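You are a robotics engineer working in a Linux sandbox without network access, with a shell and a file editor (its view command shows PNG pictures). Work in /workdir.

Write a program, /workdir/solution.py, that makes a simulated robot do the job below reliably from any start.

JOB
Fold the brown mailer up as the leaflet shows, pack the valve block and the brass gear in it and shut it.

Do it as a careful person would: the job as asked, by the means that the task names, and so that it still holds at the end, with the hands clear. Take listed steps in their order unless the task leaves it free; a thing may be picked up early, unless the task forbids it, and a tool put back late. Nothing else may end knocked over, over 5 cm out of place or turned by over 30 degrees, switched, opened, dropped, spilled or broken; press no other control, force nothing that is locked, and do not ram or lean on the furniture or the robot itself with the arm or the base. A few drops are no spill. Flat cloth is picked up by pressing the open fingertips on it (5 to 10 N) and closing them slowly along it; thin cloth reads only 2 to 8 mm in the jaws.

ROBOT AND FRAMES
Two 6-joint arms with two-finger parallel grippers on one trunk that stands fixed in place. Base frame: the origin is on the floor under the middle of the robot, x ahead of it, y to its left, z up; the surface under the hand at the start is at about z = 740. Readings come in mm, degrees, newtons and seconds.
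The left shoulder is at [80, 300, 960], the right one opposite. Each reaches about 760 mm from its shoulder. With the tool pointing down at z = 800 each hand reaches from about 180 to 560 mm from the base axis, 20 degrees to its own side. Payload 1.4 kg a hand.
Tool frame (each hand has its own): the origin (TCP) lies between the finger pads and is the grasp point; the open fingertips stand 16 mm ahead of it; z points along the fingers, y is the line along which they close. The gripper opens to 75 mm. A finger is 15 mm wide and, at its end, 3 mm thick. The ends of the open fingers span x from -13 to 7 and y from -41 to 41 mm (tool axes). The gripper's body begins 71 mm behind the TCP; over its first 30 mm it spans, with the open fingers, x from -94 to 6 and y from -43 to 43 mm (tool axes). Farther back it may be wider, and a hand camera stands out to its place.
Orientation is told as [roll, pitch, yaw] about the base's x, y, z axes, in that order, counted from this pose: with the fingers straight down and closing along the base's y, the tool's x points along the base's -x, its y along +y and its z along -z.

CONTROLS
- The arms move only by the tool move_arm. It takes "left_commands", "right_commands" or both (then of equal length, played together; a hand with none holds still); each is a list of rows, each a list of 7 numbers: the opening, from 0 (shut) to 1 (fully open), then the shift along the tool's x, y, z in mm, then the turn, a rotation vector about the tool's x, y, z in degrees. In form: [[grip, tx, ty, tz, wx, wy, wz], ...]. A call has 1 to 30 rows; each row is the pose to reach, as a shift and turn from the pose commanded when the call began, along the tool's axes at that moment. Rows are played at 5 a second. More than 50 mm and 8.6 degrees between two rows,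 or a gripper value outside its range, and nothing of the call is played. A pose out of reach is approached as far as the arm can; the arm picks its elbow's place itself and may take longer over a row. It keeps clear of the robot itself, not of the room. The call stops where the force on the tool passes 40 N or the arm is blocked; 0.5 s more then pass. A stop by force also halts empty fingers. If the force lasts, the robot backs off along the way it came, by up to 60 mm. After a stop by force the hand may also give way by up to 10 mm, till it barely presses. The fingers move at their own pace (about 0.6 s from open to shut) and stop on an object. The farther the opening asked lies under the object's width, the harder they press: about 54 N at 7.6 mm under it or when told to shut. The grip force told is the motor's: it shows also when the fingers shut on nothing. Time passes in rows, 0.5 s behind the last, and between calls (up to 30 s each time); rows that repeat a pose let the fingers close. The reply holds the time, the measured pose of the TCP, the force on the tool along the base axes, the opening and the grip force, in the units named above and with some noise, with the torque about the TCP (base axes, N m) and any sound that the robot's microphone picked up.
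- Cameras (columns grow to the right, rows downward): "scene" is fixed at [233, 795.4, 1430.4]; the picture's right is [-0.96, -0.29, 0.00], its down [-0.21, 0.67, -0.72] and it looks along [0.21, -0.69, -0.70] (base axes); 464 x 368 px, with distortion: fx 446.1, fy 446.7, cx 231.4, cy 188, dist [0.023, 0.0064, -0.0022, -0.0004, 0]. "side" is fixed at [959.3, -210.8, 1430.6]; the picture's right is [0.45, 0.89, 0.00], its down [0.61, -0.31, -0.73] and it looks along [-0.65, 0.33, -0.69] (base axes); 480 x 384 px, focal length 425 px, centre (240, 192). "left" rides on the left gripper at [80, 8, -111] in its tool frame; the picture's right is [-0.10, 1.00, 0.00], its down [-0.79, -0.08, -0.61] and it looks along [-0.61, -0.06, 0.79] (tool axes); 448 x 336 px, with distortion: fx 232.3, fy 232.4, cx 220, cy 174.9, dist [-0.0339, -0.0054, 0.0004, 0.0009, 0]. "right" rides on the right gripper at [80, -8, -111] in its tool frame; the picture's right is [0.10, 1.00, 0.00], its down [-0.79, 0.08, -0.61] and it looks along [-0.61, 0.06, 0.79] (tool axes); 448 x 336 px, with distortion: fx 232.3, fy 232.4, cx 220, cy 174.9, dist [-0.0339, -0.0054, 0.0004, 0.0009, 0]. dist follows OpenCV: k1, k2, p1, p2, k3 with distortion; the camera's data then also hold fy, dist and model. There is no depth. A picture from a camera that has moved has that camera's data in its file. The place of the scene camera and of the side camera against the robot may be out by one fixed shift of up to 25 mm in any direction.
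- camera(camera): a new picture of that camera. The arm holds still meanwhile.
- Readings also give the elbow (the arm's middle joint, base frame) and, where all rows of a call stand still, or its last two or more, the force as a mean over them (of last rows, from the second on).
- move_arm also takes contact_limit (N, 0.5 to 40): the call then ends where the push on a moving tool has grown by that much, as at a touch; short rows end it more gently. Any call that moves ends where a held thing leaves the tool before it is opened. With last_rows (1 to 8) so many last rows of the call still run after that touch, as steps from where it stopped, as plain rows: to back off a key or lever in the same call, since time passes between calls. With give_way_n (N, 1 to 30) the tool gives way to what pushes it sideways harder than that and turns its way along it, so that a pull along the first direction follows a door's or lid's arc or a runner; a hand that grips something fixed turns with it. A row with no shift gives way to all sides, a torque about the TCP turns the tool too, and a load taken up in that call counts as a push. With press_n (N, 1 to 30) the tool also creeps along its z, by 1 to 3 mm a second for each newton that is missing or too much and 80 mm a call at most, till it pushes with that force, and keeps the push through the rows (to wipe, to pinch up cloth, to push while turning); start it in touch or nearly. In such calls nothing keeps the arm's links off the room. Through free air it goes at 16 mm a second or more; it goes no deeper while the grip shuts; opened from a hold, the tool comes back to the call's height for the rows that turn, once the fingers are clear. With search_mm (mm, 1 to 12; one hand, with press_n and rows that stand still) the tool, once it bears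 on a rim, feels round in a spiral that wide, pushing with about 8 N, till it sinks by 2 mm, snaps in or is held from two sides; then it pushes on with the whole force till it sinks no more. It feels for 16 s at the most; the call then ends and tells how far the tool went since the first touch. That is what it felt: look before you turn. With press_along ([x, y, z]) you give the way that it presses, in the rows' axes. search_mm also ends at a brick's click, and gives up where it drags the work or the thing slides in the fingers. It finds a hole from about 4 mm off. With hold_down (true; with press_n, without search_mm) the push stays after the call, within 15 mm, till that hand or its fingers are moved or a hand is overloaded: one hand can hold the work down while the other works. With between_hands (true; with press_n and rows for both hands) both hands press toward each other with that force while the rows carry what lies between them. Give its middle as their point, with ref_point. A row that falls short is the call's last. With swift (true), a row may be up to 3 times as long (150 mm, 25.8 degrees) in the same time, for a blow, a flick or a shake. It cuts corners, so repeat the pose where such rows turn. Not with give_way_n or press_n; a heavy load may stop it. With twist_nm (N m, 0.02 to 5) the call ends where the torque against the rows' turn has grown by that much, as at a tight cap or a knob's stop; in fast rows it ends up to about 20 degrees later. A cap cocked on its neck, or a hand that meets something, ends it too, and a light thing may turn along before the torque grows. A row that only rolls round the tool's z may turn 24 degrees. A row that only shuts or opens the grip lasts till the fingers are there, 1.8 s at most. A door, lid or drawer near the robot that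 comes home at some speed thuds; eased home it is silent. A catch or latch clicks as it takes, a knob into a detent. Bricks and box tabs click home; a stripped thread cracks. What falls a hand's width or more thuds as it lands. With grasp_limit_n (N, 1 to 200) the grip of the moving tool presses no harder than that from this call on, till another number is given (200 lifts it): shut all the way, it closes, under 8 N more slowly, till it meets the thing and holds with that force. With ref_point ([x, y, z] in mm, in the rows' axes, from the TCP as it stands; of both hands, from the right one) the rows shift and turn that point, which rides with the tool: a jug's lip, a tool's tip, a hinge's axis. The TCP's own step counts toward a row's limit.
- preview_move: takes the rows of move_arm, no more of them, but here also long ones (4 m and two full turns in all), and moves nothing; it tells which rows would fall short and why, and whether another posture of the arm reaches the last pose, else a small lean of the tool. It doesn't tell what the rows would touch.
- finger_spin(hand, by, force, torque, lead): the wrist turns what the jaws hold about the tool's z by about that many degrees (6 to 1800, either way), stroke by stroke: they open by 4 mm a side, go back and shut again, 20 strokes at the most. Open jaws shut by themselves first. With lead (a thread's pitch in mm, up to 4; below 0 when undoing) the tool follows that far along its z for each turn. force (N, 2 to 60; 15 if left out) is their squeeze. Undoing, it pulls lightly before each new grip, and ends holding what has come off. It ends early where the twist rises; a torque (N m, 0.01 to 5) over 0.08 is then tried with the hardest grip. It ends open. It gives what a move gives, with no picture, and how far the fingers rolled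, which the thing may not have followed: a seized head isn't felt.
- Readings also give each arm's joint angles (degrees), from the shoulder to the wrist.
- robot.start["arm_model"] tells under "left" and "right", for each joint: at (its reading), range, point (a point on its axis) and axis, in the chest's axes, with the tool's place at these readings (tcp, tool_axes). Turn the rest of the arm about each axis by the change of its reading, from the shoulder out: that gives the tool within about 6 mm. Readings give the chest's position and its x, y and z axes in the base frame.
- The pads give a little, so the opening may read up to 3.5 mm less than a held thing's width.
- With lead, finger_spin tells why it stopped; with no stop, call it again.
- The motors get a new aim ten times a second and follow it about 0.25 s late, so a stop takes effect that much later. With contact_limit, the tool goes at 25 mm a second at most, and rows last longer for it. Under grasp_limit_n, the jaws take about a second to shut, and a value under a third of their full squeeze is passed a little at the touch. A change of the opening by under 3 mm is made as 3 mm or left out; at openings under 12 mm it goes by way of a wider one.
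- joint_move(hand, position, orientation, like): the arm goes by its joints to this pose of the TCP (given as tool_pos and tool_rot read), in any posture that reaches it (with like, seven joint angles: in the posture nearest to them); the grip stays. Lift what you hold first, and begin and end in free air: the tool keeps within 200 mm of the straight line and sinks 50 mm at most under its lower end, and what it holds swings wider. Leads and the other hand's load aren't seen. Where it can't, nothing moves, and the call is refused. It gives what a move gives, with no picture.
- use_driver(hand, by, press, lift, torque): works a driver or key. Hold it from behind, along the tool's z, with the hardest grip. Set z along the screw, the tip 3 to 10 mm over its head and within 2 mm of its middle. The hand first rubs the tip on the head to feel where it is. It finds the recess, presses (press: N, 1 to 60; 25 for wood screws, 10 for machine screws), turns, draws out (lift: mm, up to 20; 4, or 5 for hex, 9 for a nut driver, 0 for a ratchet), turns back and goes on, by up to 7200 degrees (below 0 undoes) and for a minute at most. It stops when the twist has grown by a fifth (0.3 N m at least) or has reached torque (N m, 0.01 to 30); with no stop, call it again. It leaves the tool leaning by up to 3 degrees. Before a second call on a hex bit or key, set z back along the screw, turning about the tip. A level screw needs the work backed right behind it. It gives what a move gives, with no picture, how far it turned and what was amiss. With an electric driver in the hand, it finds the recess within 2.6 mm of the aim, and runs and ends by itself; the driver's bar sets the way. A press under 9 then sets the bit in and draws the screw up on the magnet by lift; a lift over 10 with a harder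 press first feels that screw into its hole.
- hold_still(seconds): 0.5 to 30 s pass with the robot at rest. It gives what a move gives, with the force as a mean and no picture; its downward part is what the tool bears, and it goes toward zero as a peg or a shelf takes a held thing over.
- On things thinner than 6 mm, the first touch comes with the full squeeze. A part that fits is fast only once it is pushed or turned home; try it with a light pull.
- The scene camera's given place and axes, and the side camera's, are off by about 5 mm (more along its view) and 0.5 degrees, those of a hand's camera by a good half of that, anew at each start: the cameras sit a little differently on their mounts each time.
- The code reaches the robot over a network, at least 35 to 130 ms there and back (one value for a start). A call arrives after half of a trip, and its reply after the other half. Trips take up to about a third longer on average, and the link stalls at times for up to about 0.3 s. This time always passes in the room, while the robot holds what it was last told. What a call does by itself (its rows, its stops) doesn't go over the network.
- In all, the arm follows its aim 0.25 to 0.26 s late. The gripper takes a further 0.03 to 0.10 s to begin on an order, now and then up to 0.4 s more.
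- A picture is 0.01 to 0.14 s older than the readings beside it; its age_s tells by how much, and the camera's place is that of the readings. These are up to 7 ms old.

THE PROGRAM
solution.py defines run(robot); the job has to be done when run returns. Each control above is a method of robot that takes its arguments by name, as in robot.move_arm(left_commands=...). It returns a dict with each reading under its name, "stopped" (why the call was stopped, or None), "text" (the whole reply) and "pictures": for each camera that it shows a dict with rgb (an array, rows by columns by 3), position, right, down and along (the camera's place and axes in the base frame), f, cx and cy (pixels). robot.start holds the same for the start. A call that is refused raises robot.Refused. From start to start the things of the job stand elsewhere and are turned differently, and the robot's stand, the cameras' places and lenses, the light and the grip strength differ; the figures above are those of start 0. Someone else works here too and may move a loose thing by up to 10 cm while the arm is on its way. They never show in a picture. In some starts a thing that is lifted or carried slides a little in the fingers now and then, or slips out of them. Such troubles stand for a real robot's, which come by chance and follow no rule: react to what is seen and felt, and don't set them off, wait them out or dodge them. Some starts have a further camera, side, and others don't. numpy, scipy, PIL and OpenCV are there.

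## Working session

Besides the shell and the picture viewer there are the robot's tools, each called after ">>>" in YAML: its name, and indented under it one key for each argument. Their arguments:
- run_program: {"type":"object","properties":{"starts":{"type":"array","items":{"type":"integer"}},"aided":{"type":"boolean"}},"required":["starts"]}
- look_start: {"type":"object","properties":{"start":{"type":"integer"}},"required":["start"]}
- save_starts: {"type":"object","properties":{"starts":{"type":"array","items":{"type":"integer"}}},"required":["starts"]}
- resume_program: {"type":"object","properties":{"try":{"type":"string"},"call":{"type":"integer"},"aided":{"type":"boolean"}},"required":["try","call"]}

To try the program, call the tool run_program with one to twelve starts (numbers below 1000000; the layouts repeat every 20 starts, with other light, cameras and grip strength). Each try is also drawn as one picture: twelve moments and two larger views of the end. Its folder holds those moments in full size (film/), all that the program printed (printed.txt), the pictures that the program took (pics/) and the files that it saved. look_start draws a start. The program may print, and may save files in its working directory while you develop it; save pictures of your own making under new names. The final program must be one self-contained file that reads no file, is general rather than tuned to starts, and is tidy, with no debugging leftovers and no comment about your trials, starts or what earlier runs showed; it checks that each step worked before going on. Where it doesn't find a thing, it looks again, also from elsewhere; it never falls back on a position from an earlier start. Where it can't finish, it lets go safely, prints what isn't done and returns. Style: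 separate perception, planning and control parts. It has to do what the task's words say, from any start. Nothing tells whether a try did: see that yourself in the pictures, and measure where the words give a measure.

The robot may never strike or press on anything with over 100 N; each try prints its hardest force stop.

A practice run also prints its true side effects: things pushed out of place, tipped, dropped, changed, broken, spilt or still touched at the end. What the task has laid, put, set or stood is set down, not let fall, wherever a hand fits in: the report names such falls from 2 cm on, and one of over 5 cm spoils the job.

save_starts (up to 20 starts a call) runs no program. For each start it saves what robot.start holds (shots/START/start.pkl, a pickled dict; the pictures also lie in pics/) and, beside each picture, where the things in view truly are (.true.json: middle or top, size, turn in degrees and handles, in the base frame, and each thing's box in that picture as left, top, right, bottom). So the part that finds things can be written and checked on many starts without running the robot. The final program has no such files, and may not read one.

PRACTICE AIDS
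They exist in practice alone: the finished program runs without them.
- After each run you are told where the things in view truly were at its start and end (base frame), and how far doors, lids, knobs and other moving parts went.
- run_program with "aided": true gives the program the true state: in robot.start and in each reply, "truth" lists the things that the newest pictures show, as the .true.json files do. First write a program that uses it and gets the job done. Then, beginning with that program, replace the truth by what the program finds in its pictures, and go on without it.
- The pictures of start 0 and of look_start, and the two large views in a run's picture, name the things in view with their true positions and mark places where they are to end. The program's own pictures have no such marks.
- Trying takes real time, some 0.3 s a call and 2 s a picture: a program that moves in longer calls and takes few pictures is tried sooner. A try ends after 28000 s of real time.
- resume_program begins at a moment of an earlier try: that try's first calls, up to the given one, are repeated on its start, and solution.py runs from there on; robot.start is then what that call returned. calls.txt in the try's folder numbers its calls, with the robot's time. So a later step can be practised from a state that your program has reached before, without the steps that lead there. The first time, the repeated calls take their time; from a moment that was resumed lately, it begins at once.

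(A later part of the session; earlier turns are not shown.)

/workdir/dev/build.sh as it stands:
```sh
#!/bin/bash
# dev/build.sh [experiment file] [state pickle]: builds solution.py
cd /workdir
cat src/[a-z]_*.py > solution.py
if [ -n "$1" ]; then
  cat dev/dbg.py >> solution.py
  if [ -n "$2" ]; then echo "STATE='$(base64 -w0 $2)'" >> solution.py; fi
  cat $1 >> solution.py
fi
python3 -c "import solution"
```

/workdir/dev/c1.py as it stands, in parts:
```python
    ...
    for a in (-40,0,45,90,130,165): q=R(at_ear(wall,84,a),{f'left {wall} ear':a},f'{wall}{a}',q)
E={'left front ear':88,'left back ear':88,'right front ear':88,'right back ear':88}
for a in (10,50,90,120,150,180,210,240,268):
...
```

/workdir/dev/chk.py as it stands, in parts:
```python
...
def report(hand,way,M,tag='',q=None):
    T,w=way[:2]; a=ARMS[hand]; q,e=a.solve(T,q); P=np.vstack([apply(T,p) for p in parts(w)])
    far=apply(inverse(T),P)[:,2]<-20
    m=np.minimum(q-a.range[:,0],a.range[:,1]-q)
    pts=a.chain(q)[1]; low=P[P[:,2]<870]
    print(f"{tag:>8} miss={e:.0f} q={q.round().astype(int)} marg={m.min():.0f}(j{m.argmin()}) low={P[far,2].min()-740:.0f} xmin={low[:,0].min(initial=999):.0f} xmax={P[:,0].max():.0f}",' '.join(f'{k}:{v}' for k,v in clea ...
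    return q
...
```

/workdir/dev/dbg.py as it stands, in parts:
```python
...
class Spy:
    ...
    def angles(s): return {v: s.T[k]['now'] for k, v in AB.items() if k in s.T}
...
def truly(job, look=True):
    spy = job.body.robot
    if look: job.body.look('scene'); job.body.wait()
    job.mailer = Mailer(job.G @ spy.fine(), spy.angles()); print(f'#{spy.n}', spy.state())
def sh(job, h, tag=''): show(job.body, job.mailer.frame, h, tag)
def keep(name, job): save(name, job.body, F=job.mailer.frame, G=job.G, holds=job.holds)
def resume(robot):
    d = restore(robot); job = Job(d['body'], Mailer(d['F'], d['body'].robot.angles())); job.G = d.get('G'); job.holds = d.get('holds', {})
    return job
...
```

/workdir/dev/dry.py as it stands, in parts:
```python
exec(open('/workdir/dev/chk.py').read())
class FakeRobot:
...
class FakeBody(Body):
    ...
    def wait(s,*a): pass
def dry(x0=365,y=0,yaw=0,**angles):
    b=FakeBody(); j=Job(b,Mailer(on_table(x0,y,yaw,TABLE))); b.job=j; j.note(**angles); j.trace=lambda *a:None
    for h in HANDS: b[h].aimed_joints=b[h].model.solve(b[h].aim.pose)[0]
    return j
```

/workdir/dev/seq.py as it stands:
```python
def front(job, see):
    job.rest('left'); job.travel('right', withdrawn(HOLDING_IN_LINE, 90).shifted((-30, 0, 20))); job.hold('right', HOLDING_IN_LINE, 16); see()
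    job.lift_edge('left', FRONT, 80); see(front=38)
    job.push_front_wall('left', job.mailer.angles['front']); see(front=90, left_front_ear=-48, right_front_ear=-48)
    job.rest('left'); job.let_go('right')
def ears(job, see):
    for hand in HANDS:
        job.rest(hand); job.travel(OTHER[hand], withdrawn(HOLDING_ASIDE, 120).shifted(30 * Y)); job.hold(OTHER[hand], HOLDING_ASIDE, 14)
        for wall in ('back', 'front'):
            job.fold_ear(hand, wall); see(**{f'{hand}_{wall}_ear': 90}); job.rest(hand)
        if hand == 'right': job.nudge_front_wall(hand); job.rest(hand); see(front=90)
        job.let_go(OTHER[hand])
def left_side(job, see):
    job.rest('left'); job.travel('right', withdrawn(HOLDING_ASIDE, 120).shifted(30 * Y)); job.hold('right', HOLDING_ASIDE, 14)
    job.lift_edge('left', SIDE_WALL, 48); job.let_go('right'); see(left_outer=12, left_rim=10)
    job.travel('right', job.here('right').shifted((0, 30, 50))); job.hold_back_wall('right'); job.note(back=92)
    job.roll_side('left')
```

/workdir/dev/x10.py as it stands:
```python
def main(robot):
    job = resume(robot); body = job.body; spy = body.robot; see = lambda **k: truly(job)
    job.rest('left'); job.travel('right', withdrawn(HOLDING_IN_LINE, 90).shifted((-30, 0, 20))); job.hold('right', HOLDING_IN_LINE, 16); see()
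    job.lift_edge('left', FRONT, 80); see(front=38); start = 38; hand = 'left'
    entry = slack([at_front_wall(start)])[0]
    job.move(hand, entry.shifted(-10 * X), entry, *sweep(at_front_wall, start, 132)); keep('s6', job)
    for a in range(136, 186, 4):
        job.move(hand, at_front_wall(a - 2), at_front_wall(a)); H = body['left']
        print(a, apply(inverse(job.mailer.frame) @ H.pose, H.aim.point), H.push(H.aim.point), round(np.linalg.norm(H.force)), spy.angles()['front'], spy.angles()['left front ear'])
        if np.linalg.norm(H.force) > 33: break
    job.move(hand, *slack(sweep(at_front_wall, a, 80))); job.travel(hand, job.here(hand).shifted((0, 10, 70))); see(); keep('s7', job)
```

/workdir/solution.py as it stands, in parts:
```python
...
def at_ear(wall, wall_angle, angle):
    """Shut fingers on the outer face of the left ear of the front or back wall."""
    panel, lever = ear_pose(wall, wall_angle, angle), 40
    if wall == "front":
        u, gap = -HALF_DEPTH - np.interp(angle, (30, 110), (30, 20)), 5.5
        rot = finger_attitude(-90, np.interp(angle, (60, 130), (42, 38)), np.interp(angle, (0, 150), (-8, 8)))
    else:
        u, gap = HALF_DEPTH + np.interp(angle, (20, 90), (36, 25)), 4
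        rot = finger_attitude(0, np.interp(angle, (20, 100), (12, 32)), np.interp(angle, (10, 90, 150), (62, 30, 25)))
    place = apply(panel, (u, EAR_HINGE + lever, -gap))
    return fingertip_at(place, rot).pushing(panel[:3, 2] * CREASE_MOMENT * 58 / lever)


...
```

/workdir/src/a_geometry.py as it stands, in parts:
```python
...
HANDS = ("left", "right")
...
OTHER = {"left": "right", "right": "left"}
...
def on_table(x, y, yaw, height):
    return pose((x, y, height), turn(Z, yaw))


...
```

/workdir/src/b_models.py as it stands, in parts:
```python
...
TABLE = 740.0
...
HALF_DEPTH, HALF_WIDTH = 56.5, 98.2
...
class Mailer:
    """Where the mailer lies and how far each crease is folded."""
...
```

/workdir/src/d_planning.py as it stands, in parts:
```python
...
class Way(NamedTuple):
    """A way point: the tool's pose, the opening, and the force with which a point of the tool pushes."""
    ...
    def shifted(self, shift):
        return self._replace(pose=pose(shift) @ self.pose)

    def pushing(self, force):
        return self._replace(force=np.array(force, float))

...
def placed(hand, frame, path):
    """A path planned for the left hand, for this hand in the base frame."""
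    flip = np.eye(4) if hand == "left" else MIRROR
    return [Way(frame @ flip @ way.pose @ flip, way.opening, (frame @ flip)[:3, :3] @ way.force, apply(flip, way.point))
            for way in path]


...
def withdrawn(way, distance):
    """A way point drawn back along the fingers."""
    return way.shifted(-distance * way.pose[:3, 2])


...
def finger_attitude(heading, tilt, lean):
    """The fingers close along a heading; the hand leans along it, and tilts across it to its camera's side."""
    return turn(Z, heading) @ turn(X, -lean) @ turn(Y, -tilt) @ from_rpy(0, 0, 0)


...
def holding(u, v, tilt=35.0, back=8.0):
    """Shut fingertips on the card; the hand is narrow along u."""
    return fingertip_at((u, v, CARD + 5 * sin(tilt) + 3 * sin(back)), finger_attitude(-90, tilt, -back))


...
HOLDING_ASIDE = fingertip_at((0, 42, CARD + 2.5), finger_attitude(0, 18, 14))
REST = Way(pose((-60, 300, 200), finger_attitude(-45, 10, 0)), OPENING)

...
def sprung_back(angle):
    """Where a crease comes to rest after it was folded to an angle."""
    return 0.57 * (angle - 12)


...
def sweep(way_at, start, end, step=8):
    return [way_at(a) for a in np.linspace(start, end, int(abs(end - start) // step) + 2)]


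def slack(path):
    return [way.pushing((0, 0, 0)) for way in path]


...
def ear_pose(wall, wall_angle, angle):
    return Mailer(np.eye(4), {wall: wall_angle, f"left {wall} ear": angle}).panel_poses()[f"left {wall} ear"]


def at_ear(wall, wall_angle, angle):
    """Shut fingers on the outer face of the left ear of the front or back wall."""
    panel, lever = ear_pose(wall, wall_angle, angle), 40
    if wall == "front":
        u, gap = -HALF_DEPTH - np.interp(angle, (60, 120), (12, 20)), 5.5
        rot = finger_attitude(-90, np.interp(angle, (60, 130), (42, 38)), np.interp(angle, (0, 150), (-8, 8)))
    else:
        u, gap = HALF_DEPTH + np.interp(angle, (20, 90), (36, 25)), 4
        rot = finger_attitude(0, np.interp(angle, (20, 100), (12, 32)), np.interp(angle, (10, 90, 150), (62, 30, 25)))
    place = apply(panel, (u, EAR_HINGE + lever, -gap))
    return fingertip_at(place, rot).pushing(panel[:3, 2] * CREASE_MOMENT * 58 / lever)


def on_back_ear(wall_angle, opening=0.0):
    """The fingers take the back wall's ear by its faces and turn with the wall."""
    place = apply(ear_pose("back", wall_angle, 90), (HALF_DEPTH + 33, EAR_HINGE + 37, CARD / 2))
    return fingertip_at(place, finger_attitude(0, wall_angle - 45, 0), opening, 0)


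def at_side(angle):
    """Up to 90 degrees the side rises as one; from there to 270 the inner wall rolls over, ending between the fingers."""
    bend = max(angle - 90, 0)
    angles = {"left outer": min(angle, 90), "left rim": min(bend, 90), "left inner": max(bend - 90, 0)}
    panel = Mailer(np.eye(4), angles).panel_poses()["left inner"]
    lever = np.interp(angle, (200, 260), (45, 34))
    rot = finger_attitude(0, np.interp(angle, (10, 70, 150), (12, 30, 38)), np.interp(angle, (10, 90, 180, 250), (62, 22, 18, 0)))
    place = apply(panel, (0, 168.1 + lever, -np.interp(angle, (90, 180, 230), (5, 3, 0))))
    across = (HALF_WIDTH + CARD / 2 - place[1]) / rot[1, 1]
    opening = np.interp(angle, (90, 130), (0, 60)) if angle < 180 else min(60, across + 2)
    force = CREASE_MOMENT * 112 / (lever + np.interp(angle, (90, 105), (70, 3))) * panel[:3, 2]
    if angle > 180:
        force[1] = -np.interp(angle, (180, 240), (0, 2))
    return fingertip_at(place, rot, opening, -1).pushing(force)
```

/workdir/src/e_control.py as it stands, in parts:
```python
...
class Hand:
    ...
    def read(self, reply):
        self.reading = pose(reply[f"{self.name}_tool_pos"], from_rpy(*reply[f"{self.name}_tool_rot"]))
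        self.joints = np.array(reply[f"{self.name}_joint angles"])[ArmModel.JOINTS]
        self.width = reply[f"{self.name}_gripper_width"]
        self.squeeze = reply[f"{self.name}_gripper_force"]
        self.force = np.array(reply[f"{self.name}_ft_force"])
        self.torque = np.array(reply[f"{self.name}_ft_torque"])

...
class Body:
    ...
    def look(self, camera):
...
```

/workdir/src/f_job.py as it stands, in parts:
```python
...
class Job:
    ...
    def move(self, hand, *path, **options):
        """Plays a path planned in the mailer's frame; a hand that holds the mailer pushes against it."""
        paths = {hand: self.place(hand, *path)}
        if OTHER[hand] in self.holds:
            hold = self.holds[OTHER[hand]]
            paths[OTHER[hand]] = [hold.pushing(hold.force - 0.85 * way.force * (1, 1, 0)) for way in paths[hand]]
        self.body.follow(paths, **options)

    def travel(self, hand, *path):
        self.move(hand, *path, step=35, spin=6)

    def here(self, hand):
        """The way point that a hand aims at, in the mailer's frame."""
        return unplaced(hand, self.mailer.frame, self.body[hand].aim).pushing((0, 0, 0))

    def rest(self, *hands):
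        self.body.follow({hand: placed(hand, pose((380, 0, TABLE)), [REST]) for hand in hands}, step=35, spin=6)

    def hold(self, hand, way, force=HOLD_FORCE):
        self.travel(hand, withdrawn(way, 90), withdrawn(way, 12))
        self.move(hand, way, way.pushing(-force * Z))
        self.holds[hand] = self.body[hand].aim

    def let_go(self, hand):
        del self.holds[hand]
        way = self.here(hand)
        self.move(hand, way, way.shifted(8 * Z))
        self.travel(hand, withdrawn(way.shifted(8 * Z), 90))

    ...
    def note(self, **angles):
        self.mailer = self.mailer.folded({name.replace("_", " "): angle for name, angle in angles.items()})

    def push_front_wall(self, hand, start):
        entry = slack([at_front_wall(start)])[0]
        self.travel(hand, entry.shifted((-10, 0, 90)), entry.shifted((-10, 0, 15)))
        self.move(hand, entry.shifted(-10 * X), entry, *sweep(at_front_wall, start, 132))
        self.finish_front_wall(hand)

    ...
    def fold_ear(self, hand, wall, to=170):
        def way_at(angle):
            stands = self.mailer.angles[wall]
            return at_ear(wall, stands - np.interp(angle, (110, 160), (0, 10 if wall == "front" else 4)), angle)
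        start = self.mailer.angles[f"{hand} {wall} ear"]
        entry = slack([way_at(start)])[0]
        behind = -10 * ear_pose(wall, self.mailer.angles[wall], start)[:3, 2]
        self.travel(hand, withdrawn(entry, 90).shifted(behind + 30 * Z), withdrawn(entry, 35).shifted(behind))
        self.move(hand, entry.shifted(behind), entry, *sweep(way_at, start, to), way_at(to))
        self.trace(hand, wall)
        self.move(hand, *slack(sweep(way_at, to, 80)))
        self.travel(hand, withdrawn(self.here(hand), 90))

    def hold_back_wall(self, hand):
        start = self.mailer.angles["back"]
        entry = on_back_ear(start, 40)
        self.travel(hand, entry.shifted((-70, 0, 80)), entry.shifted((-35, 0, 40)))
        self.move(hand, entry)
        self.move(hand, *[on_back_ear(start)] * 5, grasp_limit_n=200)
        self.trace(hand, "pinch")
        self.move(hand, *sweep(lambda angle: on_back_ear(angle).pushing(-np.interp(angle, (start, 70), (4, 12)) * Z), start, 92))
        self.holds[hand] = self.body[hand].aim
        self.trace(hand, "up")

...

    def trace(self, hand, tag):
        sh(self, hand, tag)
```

```bash
cd /workdir
python3 - <<'E'
s=open('src/d_planning.py').read()
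s=s.replace("""        u, gap = -HALF_DEPTH - np.interp(angle, (30, 110), (30, 20)), 5.5
        rot = finger_attitude(-90, np.interp(angle, (60, 130), (42, 38)), np.interp(angle, (0, 150), (-8, 8)))""",
"""        u, gap = -HALF_DEPTH - np.interp(angle, (60, 120), (12, 20)), 5.5
        rot = finger_attitude(-90, np.interp(angle, (60, 130), (42, 38)), np.interp(angle, (0, 150), (-8, 8)))""")
open('src/d_planning.py','w').write(s)
E
cat > dev/c3.py <<'E'
exec(open('/workdir/dev/chk.py').read())
F=on_table(367,0,0,TABLE); q=None
for a in (-40,-20,0,20,40,60,80,100,120,140,160,170):
    W=92-np.interp(a,(110,160),(0,10))
    M=Mailer(F,{'front':W,'back':34,'left back ear':86,'left front ear':a})
    q=report('left',placed('left',F,[at_ear('front',W,a)])[0],M,str(a),q)
E
python3 dev/c3.py; ls runs/054_start17/*.pkl
```

```text
     -40 miss=0 q=[ 25  14 157 -17  56 -60] marg=18(j2) low=37 xmin=224 xmax=316 lfe:-6@b
     -20 miss=0 q=[ 21  15 155 -14  54 -64] marg=20(j2) low=37 xmin=235 xmax=327 lfe:-2@b
       0 miss=0 q=[ 19  17 152 -11  53 -66] marg=23(j2) low=36 xmin=248 xmax=340 lfe:2@a lo:6@a
      20 miss=0 q=[ 18  19 146  -6  52 -68] marg=29(j2) low=36 xmin=265 xmax=357 lfe:1@a lo:5@A
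      40 miss=0 q=[ 17  22 141  -1  51 -68] marg=34(j2) low=37 xmin=281 xmax=372 lfe:0@a lo:4@A
      60 miss=0 q=[ 18  25 135   3  51 -67] marg=40(j2) low=37 xmin=295 xmax=385 lfe:0@a lo:4@A
      80 miss=0 q=[ 20  27 130   7  52 -64] marg=45(j2) low=43 xmin=305 xmax=396 lfe:1@a lo:6@a
     100 miss=0 q=[ 22  28 126  10  53 -62] marg=49(j2) low=48 xmin=310 xmax=404 lfe:0@B
     120 miss=0 q=[ 25  29 123  13  54 -59] marg=52(j4) low=54 xmin=309 xmax=406 lfe:0@A
     140 miss=0 q=[ 27  29 122  15  54 -56] marg=52(j4) low=57 xmin=303 xmax=403 lfe:1@A
     160 miss=0 q=[ 29  29 123  14  54 -53] marg=52(j4) low=57 xmin=292 xmax=393 lfe:2@A
     170 miss=0 q=[ 30  28 124  12  54 -52] marg=51(j2) low=56 xmin=286 xmax=387 front:6@C lfe:2@A
runs/054_start17/s7.pkl
runs/054_start17/s8.pkl
runs/054_start17/s9.pkl
```

```bash
cd /workdir && python3 - <<'E'
s=open('src/f_job.py').read()
s=s.replace("behind = -10 * ear_pose(wall,","behind = -(18 if wall == \"front\" else 10) * ear_pose(wall,")
open('src/f_job.py','w').write(s)
E
cat > dev/x12.py <<'E'
def main(robot):
    job = resume(robot); body = job.body; spy = body.robot; see = lambda **k: truly(job); Spy.verbose = True
    ears(job, see); keep('s8', job)
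    left_side(job, see); keep('s9', job)
E
cat dev/seq.py >> dev/x12.py; dev/build.sh dev/x12.py runs/054_start17/s7.pkl
```

```text
(no output)
```

>>> resume_program:
  try: "054_start17"
  call: 125
  aided: true

```text
start 17: the program ran to its end; ended at 381 s after 70 calls; force stops 0; side effects: mailer right front ear is still touched; mailer left front ear is still touched; mailer right back ear is still touched; mailer left back ear is still touched; picture: runs/055_start17/film.png
truly, at the start (base frame, mm): brown mailer middle [379.0, 4.0, 741.0], turned -98.0 degrees; valve block middle [484.0, 325.0, 748.0], turned -75.0 degrees; brown mailer inside top [383.0, 3.0, 743.0], turned -98.0 degrees; brass gear middle [558.0, -288.0, 748.0], turned 89.0 degrees; brown mailer right inner wall middle [351.0, -194.0, 741.0], turned to 0.0 degrees (shut 90.0, open 0.0); brown mailer left inner wall middle [406.0, 201.0, 741.0], turned to 0.0 degrees (shut 90.0, open 0.0); brown mailer right wall top middle [356.0, -160.0, 741.0], turned to 0.0 degrees (shut 90.0, open 0.0); brown mailer left wall top middle [402.0, 167.0, 741.0], turned to 0.0 degrees (shut 90.0, open 0.0); brown mailer right outer wall middle [360.0, -125.0, 741.0], turned to -0.0 degrees (shut 90.0, open 0.0); brown mailer right front ear middle [276.0, -103.0, 741.0], turned to -0.0 degrees (shut 90.0, open 0.0); brown mailer left front ear middle [310.0, 135.0, 741.0], turned to -0.0 degrees (shut 90.0, open 0.0)
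truly, at the end (base frame, mm): brown mailer middle [366.0, 52.0, 741.0], turned -96.0 degrees; valve block middle [484.0, 325.0, 748.0], turned -75.0 degrees; brown mailer inside top [370.0, 52.0, 743.0], turned -96.0 degrees; brass gear middle [558.0, -288.0, 748.0], turned 89.0 degrees; brown mailer left front ear middle [344.0, 149.0, 772.0], turned to 91.7 degrees (shut 90.0, open 0.0); brown mailer right back ear middle [389.0, -45.0, 773.0], turned to 90.5 degrees (shut 90.0, open 0.0); brown mailer right front ear middle [324.0, -38.0, 772.0], turned to 90.6 degrees (shut 90.0, open 0.0); brown mailer left back ear middle [409.0, 145.0, 773.0], turned to 85.9 degrees (shut 90.0, open 0.0); brown mailer right outer wall middle [352.0, -77.0, 742.0], turned to 0.6 degrees (shut 90.0, open 0.0); brown mailer left outer wall middle [379.0, 182.0, 742.0], turned to 0.0 degrees (shut 90.0, open 0.0); brown mailer right wall top middle [348.0, -112.0, 742.0], turned to 0.2 degrees (shut 90.0, open 0.0); brown mailer left wall top middle [383.0, 216.0, 742.0], turned to -0.2 degrees (shut 90.0, open 0.0); brown mailer right lid wing middle [418.0, -64.0, 860.0], turned to 0.0 degrees (shut 90.0, open 0.0); brown mailer left lid wing middle [441.0, 155.0, 860.0], turned to 0.0 degrees (shut 90.0, open 0.0); brown mailer front wall middle [309.0, 58.0, 773.0], turned to 90.1 degrees (shut 90.0, open 0.0); brown mailer back wall middle [424.0, 46.0, 773.0], turned to 86.5 degrees (shut 90.0, open 0.0)
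truly, parts that move: brown mailer right inner wall turns from 90 (shut) to 0 (open) degrees: 0 at the start, 0 to 0 on the way, -0 at the end; brown mailer left inner wall turns from 90 (shut) to 0 (open) degrees: 0 at the start, 0 to 0.2 on the way, 0.2 at the end; brown mailer right wall top turns from 90 (shut) to 0 (open) degrees: 0 at the start, 0 to 0.2 on the way, 0.2 at the end; brown mailer left wall top turns from 90 (shut) to 0 (open) degrees: 0 at the start, -0.2 to 0.2 on the way, -0.2 at the end; brown mailer right outer wall turns from 90 (shut) to 0 (open) degrees: -0 at the start, -0 to 0.8 on the way, 0.6 at the end; brown mailer right front ear turns from 90 (shut) to 0 (open) degrees: -0 at the start, -76.3 to 172 on the way, 90.6 at the end; brown mailer left front ear turns from 90 (shut) to 0 (open) degrees: -0 at the start, -76.3 to 172 on the way, 91.7 at the end; brown mailer back wall turns from 90 (shut) to 0 (open) degrees: 38.5 at the start, 31.5 to 86.5 on the way, 86.5 at the end
ear:909 B=34 lbe=166
#131 back l tip=72.4 57.0 25.3 err=2.3 0.5 -0.6 P=3.1 -2.5 -2.6 |F|=4 w=0/39 | 366.6 0.8 y-0.3 t0 F=92 B=34 lfe=-37 lbe=166 rfe=-37
  ~132 fold_ear:911 lbe=86
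#135 366.6 0.8 y-0.3 t0 F=92 B=34 lfe=-37 lbe=86 rfe=-37
  ~138 fold_ear:909 F=81 lfe=148
  ~139 fold_ear:909 lfe=172
#139 front l tip=-53.0 58.6 21.5 err=-7.3 1.8 -1.8 P=-4.6 0.8 0.3 |F|=5 w=0/40 | 366.6 0.8 y-0.3 t0 F=81 B=34 lfe=172 lbe=86 rfe=-37
  ~140 fold_ear:911 lfe=90
#143 366.6 1.0 y-0.2 t0 F=81 B=34 lfe=90 lbe=86 rfe=-37
  ~152 fold_ear:909 rbe=166
#152 back r tip=74.4 -58.1 24.2 err=2.2 -1.5 -0.4 P=2.6 1.6 -2.4 |F|=4 w=0/39 | 366.8 0.8 y-0.6 t0 F=81 B=34 lfe=90 lbe=86 rfe=-37 rbe=166
  ~153 fold_ear:911 rbe=86
#156 366.8 0.8 y-0.6 t0 F=81 B=34 lfe=90 lbe=86 rfe=-37 rbe=86
  ~159 fold_ear:909 rfe=151
  ~160 fold_ear:909 F=70 rfe=172
#160 front r tip=-56.7 -59.4 22.9 err=-6.6 -2.5 -2.1 P=-4.6 0.1 0.4 |F|=5 w=0/39 | 366.8 0.8 y-0.6 t0 F=70 B=34 lfe=90 lbe=86 rfe=172 rbe=86
  ~161 fold_ear:911 F=73 rfe=90
#164 366.8 0.6 y-0.6 t0 F=73 B=34 lfe=90 lbe=86 rfe=90 rbe=86
  ~167 nudge_front_wall:897 F=92
#167 nudge r tip=-57.6 -57.7 52.7 err=-1.9 2.3 1.3 P=6.1 1.3 -1.6 |F|=6 w=0/39 | 366.8 0.6 y-0.6 t0 F=92 B=34 lfe=90 lbe=86 rfe=90 rbe=86
#171 366.8 0.6 y-0.6 t0 F=92 B=34 lfe=90 lbe=86 rfe=90 rbe=86
  ~173 let_go:850 x=361 y=-5 yaw=6 tilt=29 F=89
SAVED s8 173
  ~174 rest:839 x=351 y=22 yaw=1 tilt=33 lfe=87
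  ~176 hold:842 x=361 y=51 yaw=-8 tilt=13
  ~177 hold:843 x=365 yaw=-6 tilt=0 rfe=94
  ~179 lift_edge:870 lfe=90
  ~182 let_go:849 y=53 tilt=4
  ~183 let_go:850 rfe=90
#185 365.2 53.0 y-6.1 t5 F=90 B=32 lfe=90 lbe=86 rfe=90 rbe=86
  ~189 hold_back_wall:919 rbe=90
#189 pinch r tip=63.7 -95.1 51.3 err=-1.6 -0.1 1.0 P=6.3 3.2 -0.3 |F|=8 w=2/50 | 365.4 52.8 y-6.2 t5 F=90? B=32 lfe=90 lbe=86 rfe=90 rbe=90
  ~190 hold_back_wall:921 tilt=0 B=84
#190 up r tip=13.0 -99.0 28.8 err=-5.4 -4.0 -4.4 P=6.5 0.6 -21.8 |F|=28 w=2/51 | 363.6 52.2 y-7.1 t0 F=90? B=84 lfe=90 lbe=86 rfe=91 rbe=90
  ~191 roll_side:927 x=363
  ~192 roll_side:928 x=365
#193 150 l tip=-12.3 55.6 86.1 err=-12.3 -0.4 -8.9 P=0.3 0.3 -1.5 |F|=2 w=60/0 | 365.4 52.8 y-6.1 t0 F=90 B=85 lfe=90 lbe=86 rfe=91 rbe=91
  ~194 roll_side:930 lfe=93
#194 268 l tip=-0.7 82.4 30.8 err=-0.7 -6.4 0.1 P=-0.3 0.6 -0.9 |F|=2 w=13/0 | 365.6 52.8 y-6.1 t0 F=90 B=85 lfe=93 lbe=86 rfe=91 rbe=91
#195 squeeze l tip=0.5 87.4 31.1 err=0.5 -1.4 0.3 P=1.2 -0.5 0.6 |F|=2 w=2/26 | 365.6 52.2 y-6.1 t0 F=90 B=86 lfe=92 lbe=86 rfe=91 rbe=90
SAVED s9 195
```

```bash
cd /workdir
for f in 4 5 6 7 8 9; do echo "--- x$f"; grep -n "hold\|at_back_wall" dev/x$f.py | cut -c1-230; done
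```

```text
--- x4
--- x5
6:    hold = fingertip_at((10, 25, 4), attitude(45, 0, 0))
7:    body.jump('right', P('right', hold.shifted(50 * Z))[0]); body.grip('right', 0)
8:    body.move('right', *P('right', hold.shifted(6 * Z), hold, hold.pushing(-20 * Z), hold.pushing((-4, 0, -20))))
18:    body.move('right', *P('right', hold, hold.shifted((0, 80, 70))))
--- x6
5:    hold = fingertip_at((30, 0, 4), attitude(45, -25, 0))
6:    body.jump('right', P('right', hold.shifted(50 * Z))[0]); body.grip('right', 0)
7:    body.move('right', *P('right', hold.shifted(6 * Z), hold, hold.pushing(-18 * Z), hold.pushing((-6, 0, -18))))
--- x7
11:    job.drag(on_table(320, 0, 0, TABLE), {h: holding(30, 130, 35, 0) for h in HANDS}); del body.follow; truly(job)
13:    job.hold('right', holding(-5, 5, 35, 18)); sh(job, 'right', 'hold')
19:    job.drag(on_table(380, 0, 0, TABLE), {h: holding(-10, 135, 35, 5) for h in HANDS}); truly(job)
--- x8
11:    job.hold('right', holding(-5, 5, 35, 18)); flap = BACK
--- x9
3:    job.rest('left'); job.hold('right', holding(22, 15, 25, -15), 16); truly(job); sh(job, 'right', 'hold')
11:    job.let_go('right'); job.hold('right', holding(25, 25, 35, 0), 16); truly(job); keep('s5', job)
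```

```bash
cd /workdir && python3 - <<'E'
s=open('src/f_job.py').read()
s=s.replace("    def push_front_wall(self",'''    def push_lid(self, hand, start, to):
        path = sweep(at_back_wall, start - 12, to)
        entry = slack(path)[0]
        self.travel(hand, entry.shifted((-30, 130, 40)), entry.shifted((0, 100, 0)))
        self.move(hand, entry, *path[1:], path[-1])
        self.trace(hand, "lid")
        self.move(hand, *slack(sweep(at_back_wall, to, sprung_back(to) - 8)))
        self.travel(hand, self.here(hand).shifted((0, 100, 0)), self.here(hand).shifted((-30, 130, 20)))

    def push_front_wall(self''')
open('src/f_job.py','w').write(s)
s=open('src/d_planning.py').read()
s=s.replace("REST = Way(","HOLDING_OUTSIDE = holding(5, 152, 38, 0)\nREST = Way(")
open('src/d_planning.py','w').write(s)
s=open('dev/seq.py').read()
s=s.replace("def ears(job",'''def back2(job, see):
    job.rest(*HANDS); job.hold('right', HOLDING_OUTSIDE, 16)
    job.push_lid('left', job.mailer.angles['back'], 118); job.let_go('right'); job.rest(*HANDS); see(back=60)
def ears(job''')
open('dev/seq.py','w').write(s)
E
cat > dev/c2.py <<'E'
exec(open('/workdir/dev/dry.py').read()); exec(open('/workdir/dev/seq.py').read())
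j=dry(back=38,left_back_ear=27,front=92,left_front_ear=-37,right_front_ear=-37)
back2(j,j.note); ears(j,j.note); left_side(j,j.note)
F=j.mailer.frame
for B in (60,90,105,120): report('right',placed('right',F,[HOLDING_OUTSIDE])[0],Mailer(F,{'back':B,'front':92,'right front ear':-37}),str(B))
E
python3 dev/c2.py
```

```text
2 back2:7>hold:37 T {'r:ro': (8, '20/20'), 'r:rr': (6, '20/20'), 'r:ri': (9, '20/20')}
13 ears:11>hold:37 T {'r:floor': (8, '11/11')}
29 ears:11>hold:37 T {'l:floor': (8, '11/11')}
49 left_side:17>hold:37 T {'r:floor': (8, '11/11'), 'r:rfe': (9, '11/11')}
62 left_side:20>roll_side:132 w {'l:table': (11, '4/33')}
      60 miss=0 q=[ 13  30 126  14  53 -74] marg=44(j5) low=42 xmin=325 xmax=415 ro:-0@a rr:3@a
      90 miss=0 q=[ 13  30 126  14  53 -74] marg=44(j5) low=42 xmin=325 xmax=415 rw:5@y ro:-0@a rr:3@a
     105 miss=0 q=[ 13  30 126  14  53 -74] marg=44(j5) low=42 xmin=325 xmax=415 rw:-8@y ro:-0@a rr:3@a
     120 miss=0 q=[ 13  30 126  14  53 -74] marg=44(j5) low=42 xmin=325 xmax=415 rw:-7@d ro:-0@a rr:3@a
```

```bash
cd /workdir && sed -i 's/^HOLDING_OUTSIDE = .*/HOLDING_OUTSIDE = fingertip_at((15, 151, CARD + 2.5), finger_attitude(0, 10, 26))/' src/d_planning.py && python3 dev/c2.py && cat > dev/x12.py <<'E'
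def main(robot):
    job = resume(robot); body = job.body; spy = body.robot; see = lambda **k: truly(job); Spy.verbose = True
    back2(job, see); job.trace = lambda *a: None
    ears(job, see); keep('s8', job); del job.trace
    left_side(job, see); keep('s9', job)
E
cat dev/seq.py >> dev/x12.py; dev/build.sh dev/x12.py runs/054_start17/s7.pkl
```

```text
2 back2:7>hold:37 T {'r:ro': (8, '20/20'), 'r:rr': (8, '20/20')}
13 ears:11>hold:37 T {'r:floor': (8, '11/11')}
29 ears:11>hold:37 T {'l:floor': (8, '11/11')}
49 left_side:17>hold:37 T {'r:floor': (8, '11/11'), 'r:rfe': (9, '11/11')}
62 left_side:20>roll_side:132 w {'l:table': (11, '4/33')}
      60 miss=0 q=[ 11  32 123   8  67  17] marg=52(j2) low=44 xmin=258 xmax=458 ro:1@A
      90 miss=0 q=[ 11  32 123   8  67  17] marg=52(j2) low=44 xmin=258 xmax=458 ro:1@A
     105 miss=0 q=[ 11  32 123   8  67  17] marg=52(j2) low=44 xmin=258 xmax=458 ro:1@A
     120 miss=0 q=[ 11  32 123   8  67  17] marg=52(j2) low=44 xmin=258 xmax=458 rw:4@y ro:1@A
```

>>> resume_program:
  try: "054_start17"
  call: 125
  aided: true

```text
start 17: the program ran to its end; ended at 418 s after 83 calls; force stops 1, the hardest at 49 N; side effects: mailer right front ear is still touched; mailer left front ear is still touched; mailer right back ear is still touched; mailer left side is still touched; mailer left roll is still touched; mailer left inner is still touched; picture: runs/056_start17/film.png
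truly, at the start (base frame, mm): brown mailer middle [379.0, 4.0, 741.0], turned -98.0 degrees; valve block middle [484.0, 325.0, 748.0], turned -75.0 degrees; brown mailer inside top [383.0, 3.0, 743.0], turned -98.0 degrees; brass gear middle [558.0, -288.0, 748.0], turned 89.0 degrees; brown mailer right inner wall middle [351.0, -194.0, 741.0], turned to 0.0 degrees (shut 90.0, open 0.0); brown mailer left inner wall middle [406.0, 201.0, 741.0], turned to 0.0 degrees (shut 90.0, open 0.0); brown mailer right wall top middle [356.0, -160.0, 741.0], turned to 0.0 degrees (shut 90.0, open 0.0); brown mailer left wall top middle [402.0, 167.0, 741.0], turned to 0.0 degrees (shut 90.0, open 0.0); brown mailer right outer wall middle [360.0, -125.0, 741.0], turned to -0.0 degrees (shut 90.0, open 0.0); brown mailer right front ear middle [276.0, -103.0, 741.0], turned to -0.0 degrees (shut 90.0, open 0.0); brown mailer left front ear middle [310.0, 135.0, 741.0], turned to -0.0 degrees (shut 90.0, open 0.0)
truly, at the end (base frame, mm): brown mailer middle [376.0, -3.0, 742.0], turned -92.0 degrees; valve block middle [484.0, 325.0, 748.0], turned -75.0 degrees; brass gear middle [558.0, -288.0, 748.0], turned 89.0 degrees; brown mailer right back ear middle [404.0, -98.0, 773.0], turned to 90.5 degrees (shut 90.0, open 0.0); brown mailer left wall top middle [381.0, 134.0, 794.0], turned to 47.5 degrees (shut 90.0, open 0.0); brown mailer left front ear middle [347.0, 95.0, 772.0], turned to 86.1 degrees (shut 90.0, open 0.0); brown mailer left outer wall middle [380.0, 115.0, 766.0], turned to 52.1 degrees (shut 90.0, open 0.0); brown mailer right front ear middle [342.0, -96.0, 774.0], turned to 90.6 degrees (shut 90.0, open 0.0); brown mailer left inner wall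 middle [380.0, 125.0, 827.0], turned to 6.6 degrees (shut 90.0, open 0.0); brown mailer right outer wall middle [372.0, -133.0, 744.0], turned to 0.3 degrees (shut 90.0, open 0.0); brown mailer left back ear middle [410.0, 92.0, 771.0], turned to 88.0 degrees (shut 90.0, open 0.0); brown mailer right wall top middle [371.0, -168.0, 744.0], turned to 1.2 degrees (shut 90.0, open 0.0); brown mailer right lid wing middle [426.0, -114.0, 862.0], turned to 0.0 degrees (shut 90.0, open 0.0); brown mailer left lid wing middle [432.0, 107.0, 860.0], turned to 0.0 degrees (shut 90.0, open 0.0); brown mailer back wall middle [432.0, -4.0, 774.0], turned to 91.6 degrees (shut 90.0, open 0.0); brown mailer right inner wall middle [370.0, -202.0, 746.0], turned to -0.0 degrees (shut 90.0, open 0.0)
truly, parts that move: brown mailer right inner wall turns from 90 (shut) to 0 (open) degrees: 0 at the start, 0 to 0 on the way, -0 at the end; brown mailer left inner wall turns from 90 (shut) to 0 (open) degrees: 0 at the start, 0 to 14.2 on the way, 6.6 at the end; brown mailer right wall top turns from 90 (shut) to 0 (open) degrees: 0 at the start, 0 to 1.4 on the way, 1.2 at the end; brown mailer left wall top turns from 90 (shut) to 0 (open) degrees: 0 at the start, 0 to 48 on the way, 47.5 at the end; brown mailer right outer wall turns from 90 (shut) to 0 (open) degrees: -0 at the start, -0 to 1.2 on the way, 0.3 at the end; brown mailer right front ear turns from 90 (shut) to 0 (open) degrees: -0 at the start, -37.4 to 172 on the way, 90.6 at the end; brown mailer left front ear turns from 90 (shut) to 0 (open) degrees: -0 at the start, -37.4 to 172 on the way, 86.1 at the end; brown mailer back wall turns from 90 (shut) to 0 (open) degrees: 38.5 at the start, 37.3 to 91.6 on the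 way, 91.6 at the end
-37
  ~132 push_lid:886 B=62 L=2 lbe=20
  ~133 push_lid:886 B=58
#139 366.4 1.0 y-0.2 t0 F=92? B=57? lfe=-37 lbe=20 rfe=-37
  ~145 fold_ear:919 B=37 lbe=158
  ~146 fold_ear:921 B=43 lbe=82
#149 366.4 1.2 y-0.3 t0 F=92 B=43 lfe=-37 lbe=82 rfe=-37
  ~152 fold_ear:919 F=81 lfe=148
  ~153 fold_ear:919 lfe=172
  ~154 fold_ear:921 lfe=90
#157 366.4 1.4 y-0.3 t0 F=81 B=43 lfe=90 lbe=82 rfe=-37
  ~166 fold_ear:919 B=40 rbe=165
  ~167 fold_ear:921 rbe=86
#170 366.6 1.4 y-0.3 t0 F=81 B=42 lfe=90 lbe=82 rfe=-37 rbe=86
  ~173 fold_ear:919 F=78 rfe=151
  ~174 fold_ear:919 F=68 rfe=172
  ~175 fold_ear:921 F=73 rfe=91
#178 366.6 1.4 y-0.3 t0 F=73 B=42 lfe=90 lbe=82 rfe=91 rbe=86
  ~181 nudge_front_wall:907 F=92
#185 366.6 1.4 y-0.3 t0 F=92 B=42 lfe=90 lbe=82 rfe=91 rbe=86
SAVED s8 187
  ~193 lift_edge:871 lo=14 lr=16 li=14
  ~194 lift_edge:871 lo=34 lr=24
  ~195 lift_edge:874 lo=13 lr=9 li=1
#199 367.4 1.4 y-0.3 t0 F=92 B=42 lfe=90 lbe=82 lo=13 lr=9 rfe=91 rbe=86
  ~203 hold_back_wall:929 rbe=90
#203 pinch r tip=56.4 -94.1 52.1 err=0.4 0.9 1.0 P=1.9 1.2 -1.3 |F|=3 w=2/51 | 367.8 1.8 y-0.6 t0 F=92? B=42 lfe=90 lbe=82 lo=13 lr=9 rfe=91 rbe=90
  ~204 hold_back_wall:931 x=369 y=2 B=91
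#204 up r tip=13.8 -97.0 30.2 err=-4.5 -2.0 -3.0 P=2.5 0.4 -16.5 |F|=22 w=2/51 | 368.6 2.2 y-1.0 t0 F=92? B=91 lfe=90 lbe=82 lo=13 lr=9 rfe=91 rbe=89
  ~206 roll_side:938 x=370 lbe=89 lo=76
#207 150 l tip=-10.9 61.3 84.7 err=-10.9 5.3 -10.3 P=-0.6 -1.9 -1.9 |F|=2 w=60/0 | 370.2 2.8 y-0.9 t0 F=92? B=91 lfe=90 lbe=89 lo=76 lr=10 rfe=91 rbe=90
#208 EXTRA {'stops so far': '1, the hardest at 49 N'} stopped in row 11 (left hand): the force on the tool passed its limit at 49 N (the readings are from after the stop); the commanded pose is now the measured one
  ~208 roll_side:940 x=376 y=-3 lfe=86 lo=51 lr=48 li=7
ll_side
    self.move(hand, *sweep(at_side, 150, 268))
    ~~~~~~~~~^^^^^^^^^^^^^^^^^^^^^^^^^^^^^^^^^
  File "solution.py", line 830, in move
    self.body.follow(paths, **options)
    ~~~~~~~~~~~~~~~~^^^^^^^^^^^^^^^^^^
  File "solution.py", line 776, in follow
    self._send(self.robot.move_arm, paths, **arguments, **options)
    ~~~~~~~~~~^^^^^^^^^^^^^^^^^^^^^^^^^^^^^^^^^^^^^^^^^^^^^^^^^^^^
  File "solution.py", line 762, in _send
    raise Trouble(f"a move did not get through ({reason})")
sol.Trouble: a move did not get through (stopped in row 11 (left hand): the force on the tool passed its limit at 49 N (the readings are from after the stop); the commanded pose is now the measured one)
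```

```bash
cd /workdir && head -5 runs/056_start17/printed.txt | cut -c1-200
python3 - <<'E'
s=open('src/f_job.py').read()
a=s.index("        self.move(hand, *sweep(lambda angle: on_back_ear"); b=s.index("    def trace")
s=s[:a]+'''        self.turn_back_wall(hand, 76)

    def turn_back_wall(self, hand, to):
        self.move(hand, *sweep(lambda angle: on_back_ear(angle).pushing(-np.interp(angle, (40, 70), (4, 12)) * Z),
                               self.mailer.angles["back"], to))
        self.holds[hand] = self.body[hand].aim
        self.note(back=to)
        self.trace(hand, "up")

    def roll_side(self, hand):
        entry = slack([at_side(8)])[0]
        self.travel(hand, withdrawn(entry, 60).shifted(40 * Z), withdrawn(entry, 35))
        self.move(hand, entry, *sweep(at_side, 8, 105))
        self.trace(hand, "105")
        self.turn_back_wall(OTHER[hand], 90)
        self.finish_side(hand)

    def finish_side(self, hand):
        for a, b in ((105, 150), (150, 180), (180, 210), (210, 240), (240, 268)):
            self.move(hand, *sweep(at_side, a, b))
            self.trace(hand, b)
        self.move(hand, *[self.here(hand)._replace(opening=0)] * 5, grasp_limit_n=25)
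        self.trace(hand, "squeeze")

'''+s[b:]
open('src/f_job.py','w').write(s)
s=open('dev/seq.py').read()
s=s.replace("; job.note(back=92)","")
open('dev/seq.py','w').write(s)
E
cat > dev/x12.py <<'E'
def main(robot):
    job = resume(robot); body = job.body; spy = body.robot; see = lambda **k: truly(job)
    fin = job.finish_side
    job.finish_side = lambda h: (body.look('scene'), body.look('left'), body.wait(), keep('s9', job), fin(h))
    left_side(job, see); keep('s10', job)
E
cat dev/seq.py >> dev/x12.py; dev/build.sh dev/x12.py runs/056_start17/s8.pkl
```

```text
  ~130 push_lid:884 B=80 L=4
  ~131 push_lid:884 L=7 lbe=10
#131 lid l tip=-8.9 65.3 102.8 err=-9.6 1.3 -2.1 P=-0.4 -1.3 -1.5 |F|=2 w=0/40 | 366.4 0.8 y-0.3 t1 F=92 B=80? L=7 lfe=-37 lbe=10 rfe=-37
  ~132 push_lid:886 B=62 L=2 lbe=20
  ~133 push_lid:886 B=58
```

>>> resume_program:
  try: "056_start17"
  call: 187
  aided: true

```text
start 17: the program ran to its end; ended at 423 s after 27 calls; force stops 1, the hardest at 47 N; side effects: mailer left front ear is still touched; mailer right back ear is still touched; mailer left side is still touched; mailer left roll is still touched; mailer left inner is still touched; picture: runs/057_start17/film.png
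truly, at the start (base frame, mm): brown mailer middle [379.0, 4.0, 741.0], turned -98.0 degrees; valve block middle [484.0, 325.0, 748.0], turned -75.0 degrees; brown mailer inside top [383.0, 3.0, 743.0], turned -98.0 degrees; brass gear middle [558.0, -288.0, 748.0], turned 89.0 degrees; brown mailer right inner wall middle [351.0, -194.0, 741.0], turned to 0.0 degrees (shut 90.0, open 0.0); brown mailer left inner wall middle [406.0, 201.0, 741.0], turned to 0.0 degrees (shut 90.0, open 0.0); brown mailer right wall top middle [356.0, -160.0, 741.0], turned to 0.0 degrees (shut 90.0, open 0.0); brown mailer left wall top middle [402.0, 167.0, 741.0], turned to 0.0 degrees (shut 90.0, open 0.0); brown mailer right outer wall middle [360.0, -125.0, 741.0], turned to -0.0 degrees (shut 90.0, open 0.0); brown mailer right front ear middle [276.0, -103.0, 741.0], turned to -0.0 degrees (shut 90.0, open 0.0); brown mailer left front ear middle [310.0, 135.0, 741.0], turned to -0.0 degrees (shut 90.0, open 0.0)
truly, at the end (base frame, mm): brown mailer middle [378.0, -4.0, 743.0], turned -93.0 degrees; valve block middle [484.0, 325.0, 748.0], turned -75.0 degrees; brown mailer inside top [382.0, -4.0, 744.0], turned -93.0 degrees; brass gear middle [558.0, -288.0, 748.0], turned 89.0 degrees; brown mailer left wall top middle [384.0, 128.0, 797.0], turned to 49.5 degrees (shut 90.0, open 0.0); brown mailer right back ear middle [404.0, -100.0, 774.0], turned to 89.9 degrees (shut 90.0, open 0.0); brown mailer left front ear middle [348.0, 96.0, 774.0], turned to 83.4 degrees (shut 90.0, open 0.0); brown mailer left inner wall middle [383.0, 118.0, 830.0], turned to 2.7 degrees (shut 90.0, open 0.0); brown mailer left outer wall middle [383.0, 112.0, 768.0], turned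 to 57.0 degrees (shut 90.0, open 0.0); brown mailer right front ear middle [339.0, -96.0, 777.0], turned to 90.1 degrees (shut 90.0, open 0.0); brown mailer right outer wall middle [371.0, -134.0, 745.0], turned to 0.4 degrees (shut 90.0, open 0.0); brown mailer left back ear middle [413.0, 91.0, 771.0], turned to 88.2 degrees (shut 90.0, open 0.0); brown mailer right wall top middle [370.0, -168.0, 746.0], turned to 1.2 degrees (shut 90.0, open 0.0); brown mailer right lid wing middle [425.0, -115.0, 863.0], turned to 0.0 degrees (shut 90.0, open 0.0); brown mailer left lid wing middle [436.0, 106.0, 860.0], turned to 0.0 degrees (shut 90.0, open 0.0); brown mailer back wall middle [433.0, -6.0, 775.0], turned to 91.6 degrees (shut 90.0, open 0.0)
truly, parts that move: brown mailer right inner wall turns from 90 (shut) to 0 (open) degrees: 0 at the start, 0 to 0 on the way, -0 at the end; brown mailer left inner wall turns from 90 (shut) to 0 (open) degrees: 0 at the start, 0 to 13.4 on the way, 2.7 at the end; brown mailer right wall top turns from 90 (shut) to 0 (open) degrees: 0 at the start, 0 to 1.4 on the way, 1.2 at the end; brown mailer left wall top turns from 90 (shut) to 0 (open) degrees: 0 at the start, 0 to 54.7 on the way, 49.5 at the end; brown mailer right outer wall turns from 90 (shut) to 0 (open) degrees: -0 at the start, -0 to 1.2 on the way, 0.4 at the end; brown mailer right front ear turns from 90 (shut) to 0 (open) degrees: -0 at the start, -37.4 to 172 on the way, 90.1 at the end; brown mailer left front ear turns from 90 (shut) to 0 (open) degrees: -0 at the start, -37.4 to 172 on the way, 83.4 at the end; brown mailer back wall turns from 90 (shut) to 0 (open) degrees: 38.5 at the start, 37.3 to 91.6 on the way, 91.6 at the end
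#199 367.2 1.4 y-0.6 t0 F=92 B=42 lfe=90 lbe=82 lo=13 lr=10 rfe=91 rbe=86
#203 pinch r tip=56.3 -94.0 52.1 err=0.3 1.0 1.0 P=1.0 0.6 -2.2 |F|=3 w=2/51 | 367.8 1.8 y-0.6 t0 F=92? B=42 lfe=90 lbe=82 lo=13 lr=10 rfe=91 rbe=90
#204 up r tip=24.6 -96.6 39.5 err=-4.0 -1.6 -3.0 P=2.3 -0.3 -19.3 |F|=19 w=2/51 | 369.0 2.2 y-1.2 t0 F=92? B=76 lfe=90 lbe=82 lo=13 lr=10 rfe=91 rbe=89
#206 105 l tip=-2.1 81.5 119.5 err=-2.1 -9.3 3.3 P=0.8 -1.2 -3.1 |F|=3 w=22/0 | 369.6 2.4 y-1.0 t0 F=92? B=76 lfe=90 lbe=90 lo=90 lr=17 li=6 rfe=91 rbe=90
#207 up r tip=14.6 -97.0 30.6 err=-4.9 -2.0 -3.9 P=2.6 1.1 -15.6 |F|=14 w=2/51 | 369.8 2.4 y-1.3 t0 F=92? B=90 lfe=90 lbe=90 lo=90 lr=17 li=6 rfe=91 rbe=90
SAVED s9 210
#211 150 l tip=-10.7 60.5 86.1 err=-10.7 4.5 -8.9 P=0.8 -1.7 -2.8 |F|=3 w=60/1 | 369.6 2.4 y-1.0 t0 F=92? B=90 lfe=90 lbe=89 lo=76 lr=10 rfe=91 rbe=90
#212 180 l tip=-4.1 80.2 52.0 err=-4.1 33.7 -17.2 P=6.4 -14.1 -17.2 |F|=17 w=57/3 | 371.2 0.4 y-2.3 t0 F=92? B=91 lfe=90 lbe=87 lo=49 lr=34 li=12 rfe=90 rbe=90
#213 210 l tip=-3.5 88.9 35.7 err=-3.5 36.2 -9.7 P=13.4 -15.0 -29.3 |F|=30 w=52/16 | 372.6 -4.0 y-2.0 t0 F=92? B=91 lfe=88 lbe=86 lo=40 lr=55 li=10 rfe=91 rbe=91
#214 EXTRA {'stops so far': '1, the hardest at 47 N'} stopped in row 5 (left hand): the force on the tool passed its limit at 47 N (the readings are from after the stop); the commanded pose is now the measured one
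, in finish_side
    self.move(hand, *sweep(at_side, a, b))
    ~~~~~~~~~^^^^^^^^^^^^^^^^^^^^^^^^^^^^^
  File "solution.py", line 830, in move
    self.body.follow(paths, **options)
    ~~~~~~~~~~~~~~~~^^^^^^^^^^^^^^^^^^
  File "solution.py", line 776, in follow
    self._send(self.robot.move_arm, paths, **arguments, **options)
    ~~~~~~~~~~^^^^^^^^^^^^^^^^^^^^^^^^^^^^^^^^^^^^^^^^^^^^^^^^^^^^
  File "solution.py", line 762, in _send
    raise Trouble(f"a move did not get through ({reason})")
sol.Trouble: a move did not get through (stopped in row 5 (left hand): the force on the tool passed its limit at 47 N (the readings are from after the stop); the commanded pose is now the measured one)
```

```bash
cd /workdir && sed -i 's/    lever = np.interp(angle, (200, 260), (45, 34))/    lever = np.interp(angle, (40, 90), (45, 34))/' src/d_planning.py && cat > dev/x12.py <<'E'
def main(robot):
    job = resume(robot); body = job.body; spy = body.robot; see = lambda **k: truly(job)
    for a, b in ((105, 125), (125, 150), (150, 180), (180, 210), (210, 240), (240, 268)):
        job.move('left', *sweep(at_side, a, b)); sh(job, 'left', b)
        if np.linalg.norm(body['left'].force) > 28: return
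    keep('s10', job); body.look('left'); body.look('right'); body.look('scene')
    for g in (25, 50):
        job.move('left', *[job.here('left')._replace(opening=0)] * 5, grasp_limit_n=g); sh(job, 'left', g)
E
dev/build.sh dev/x12.py runs/057_start17/s9.pkl
```

```text
(no output)
```

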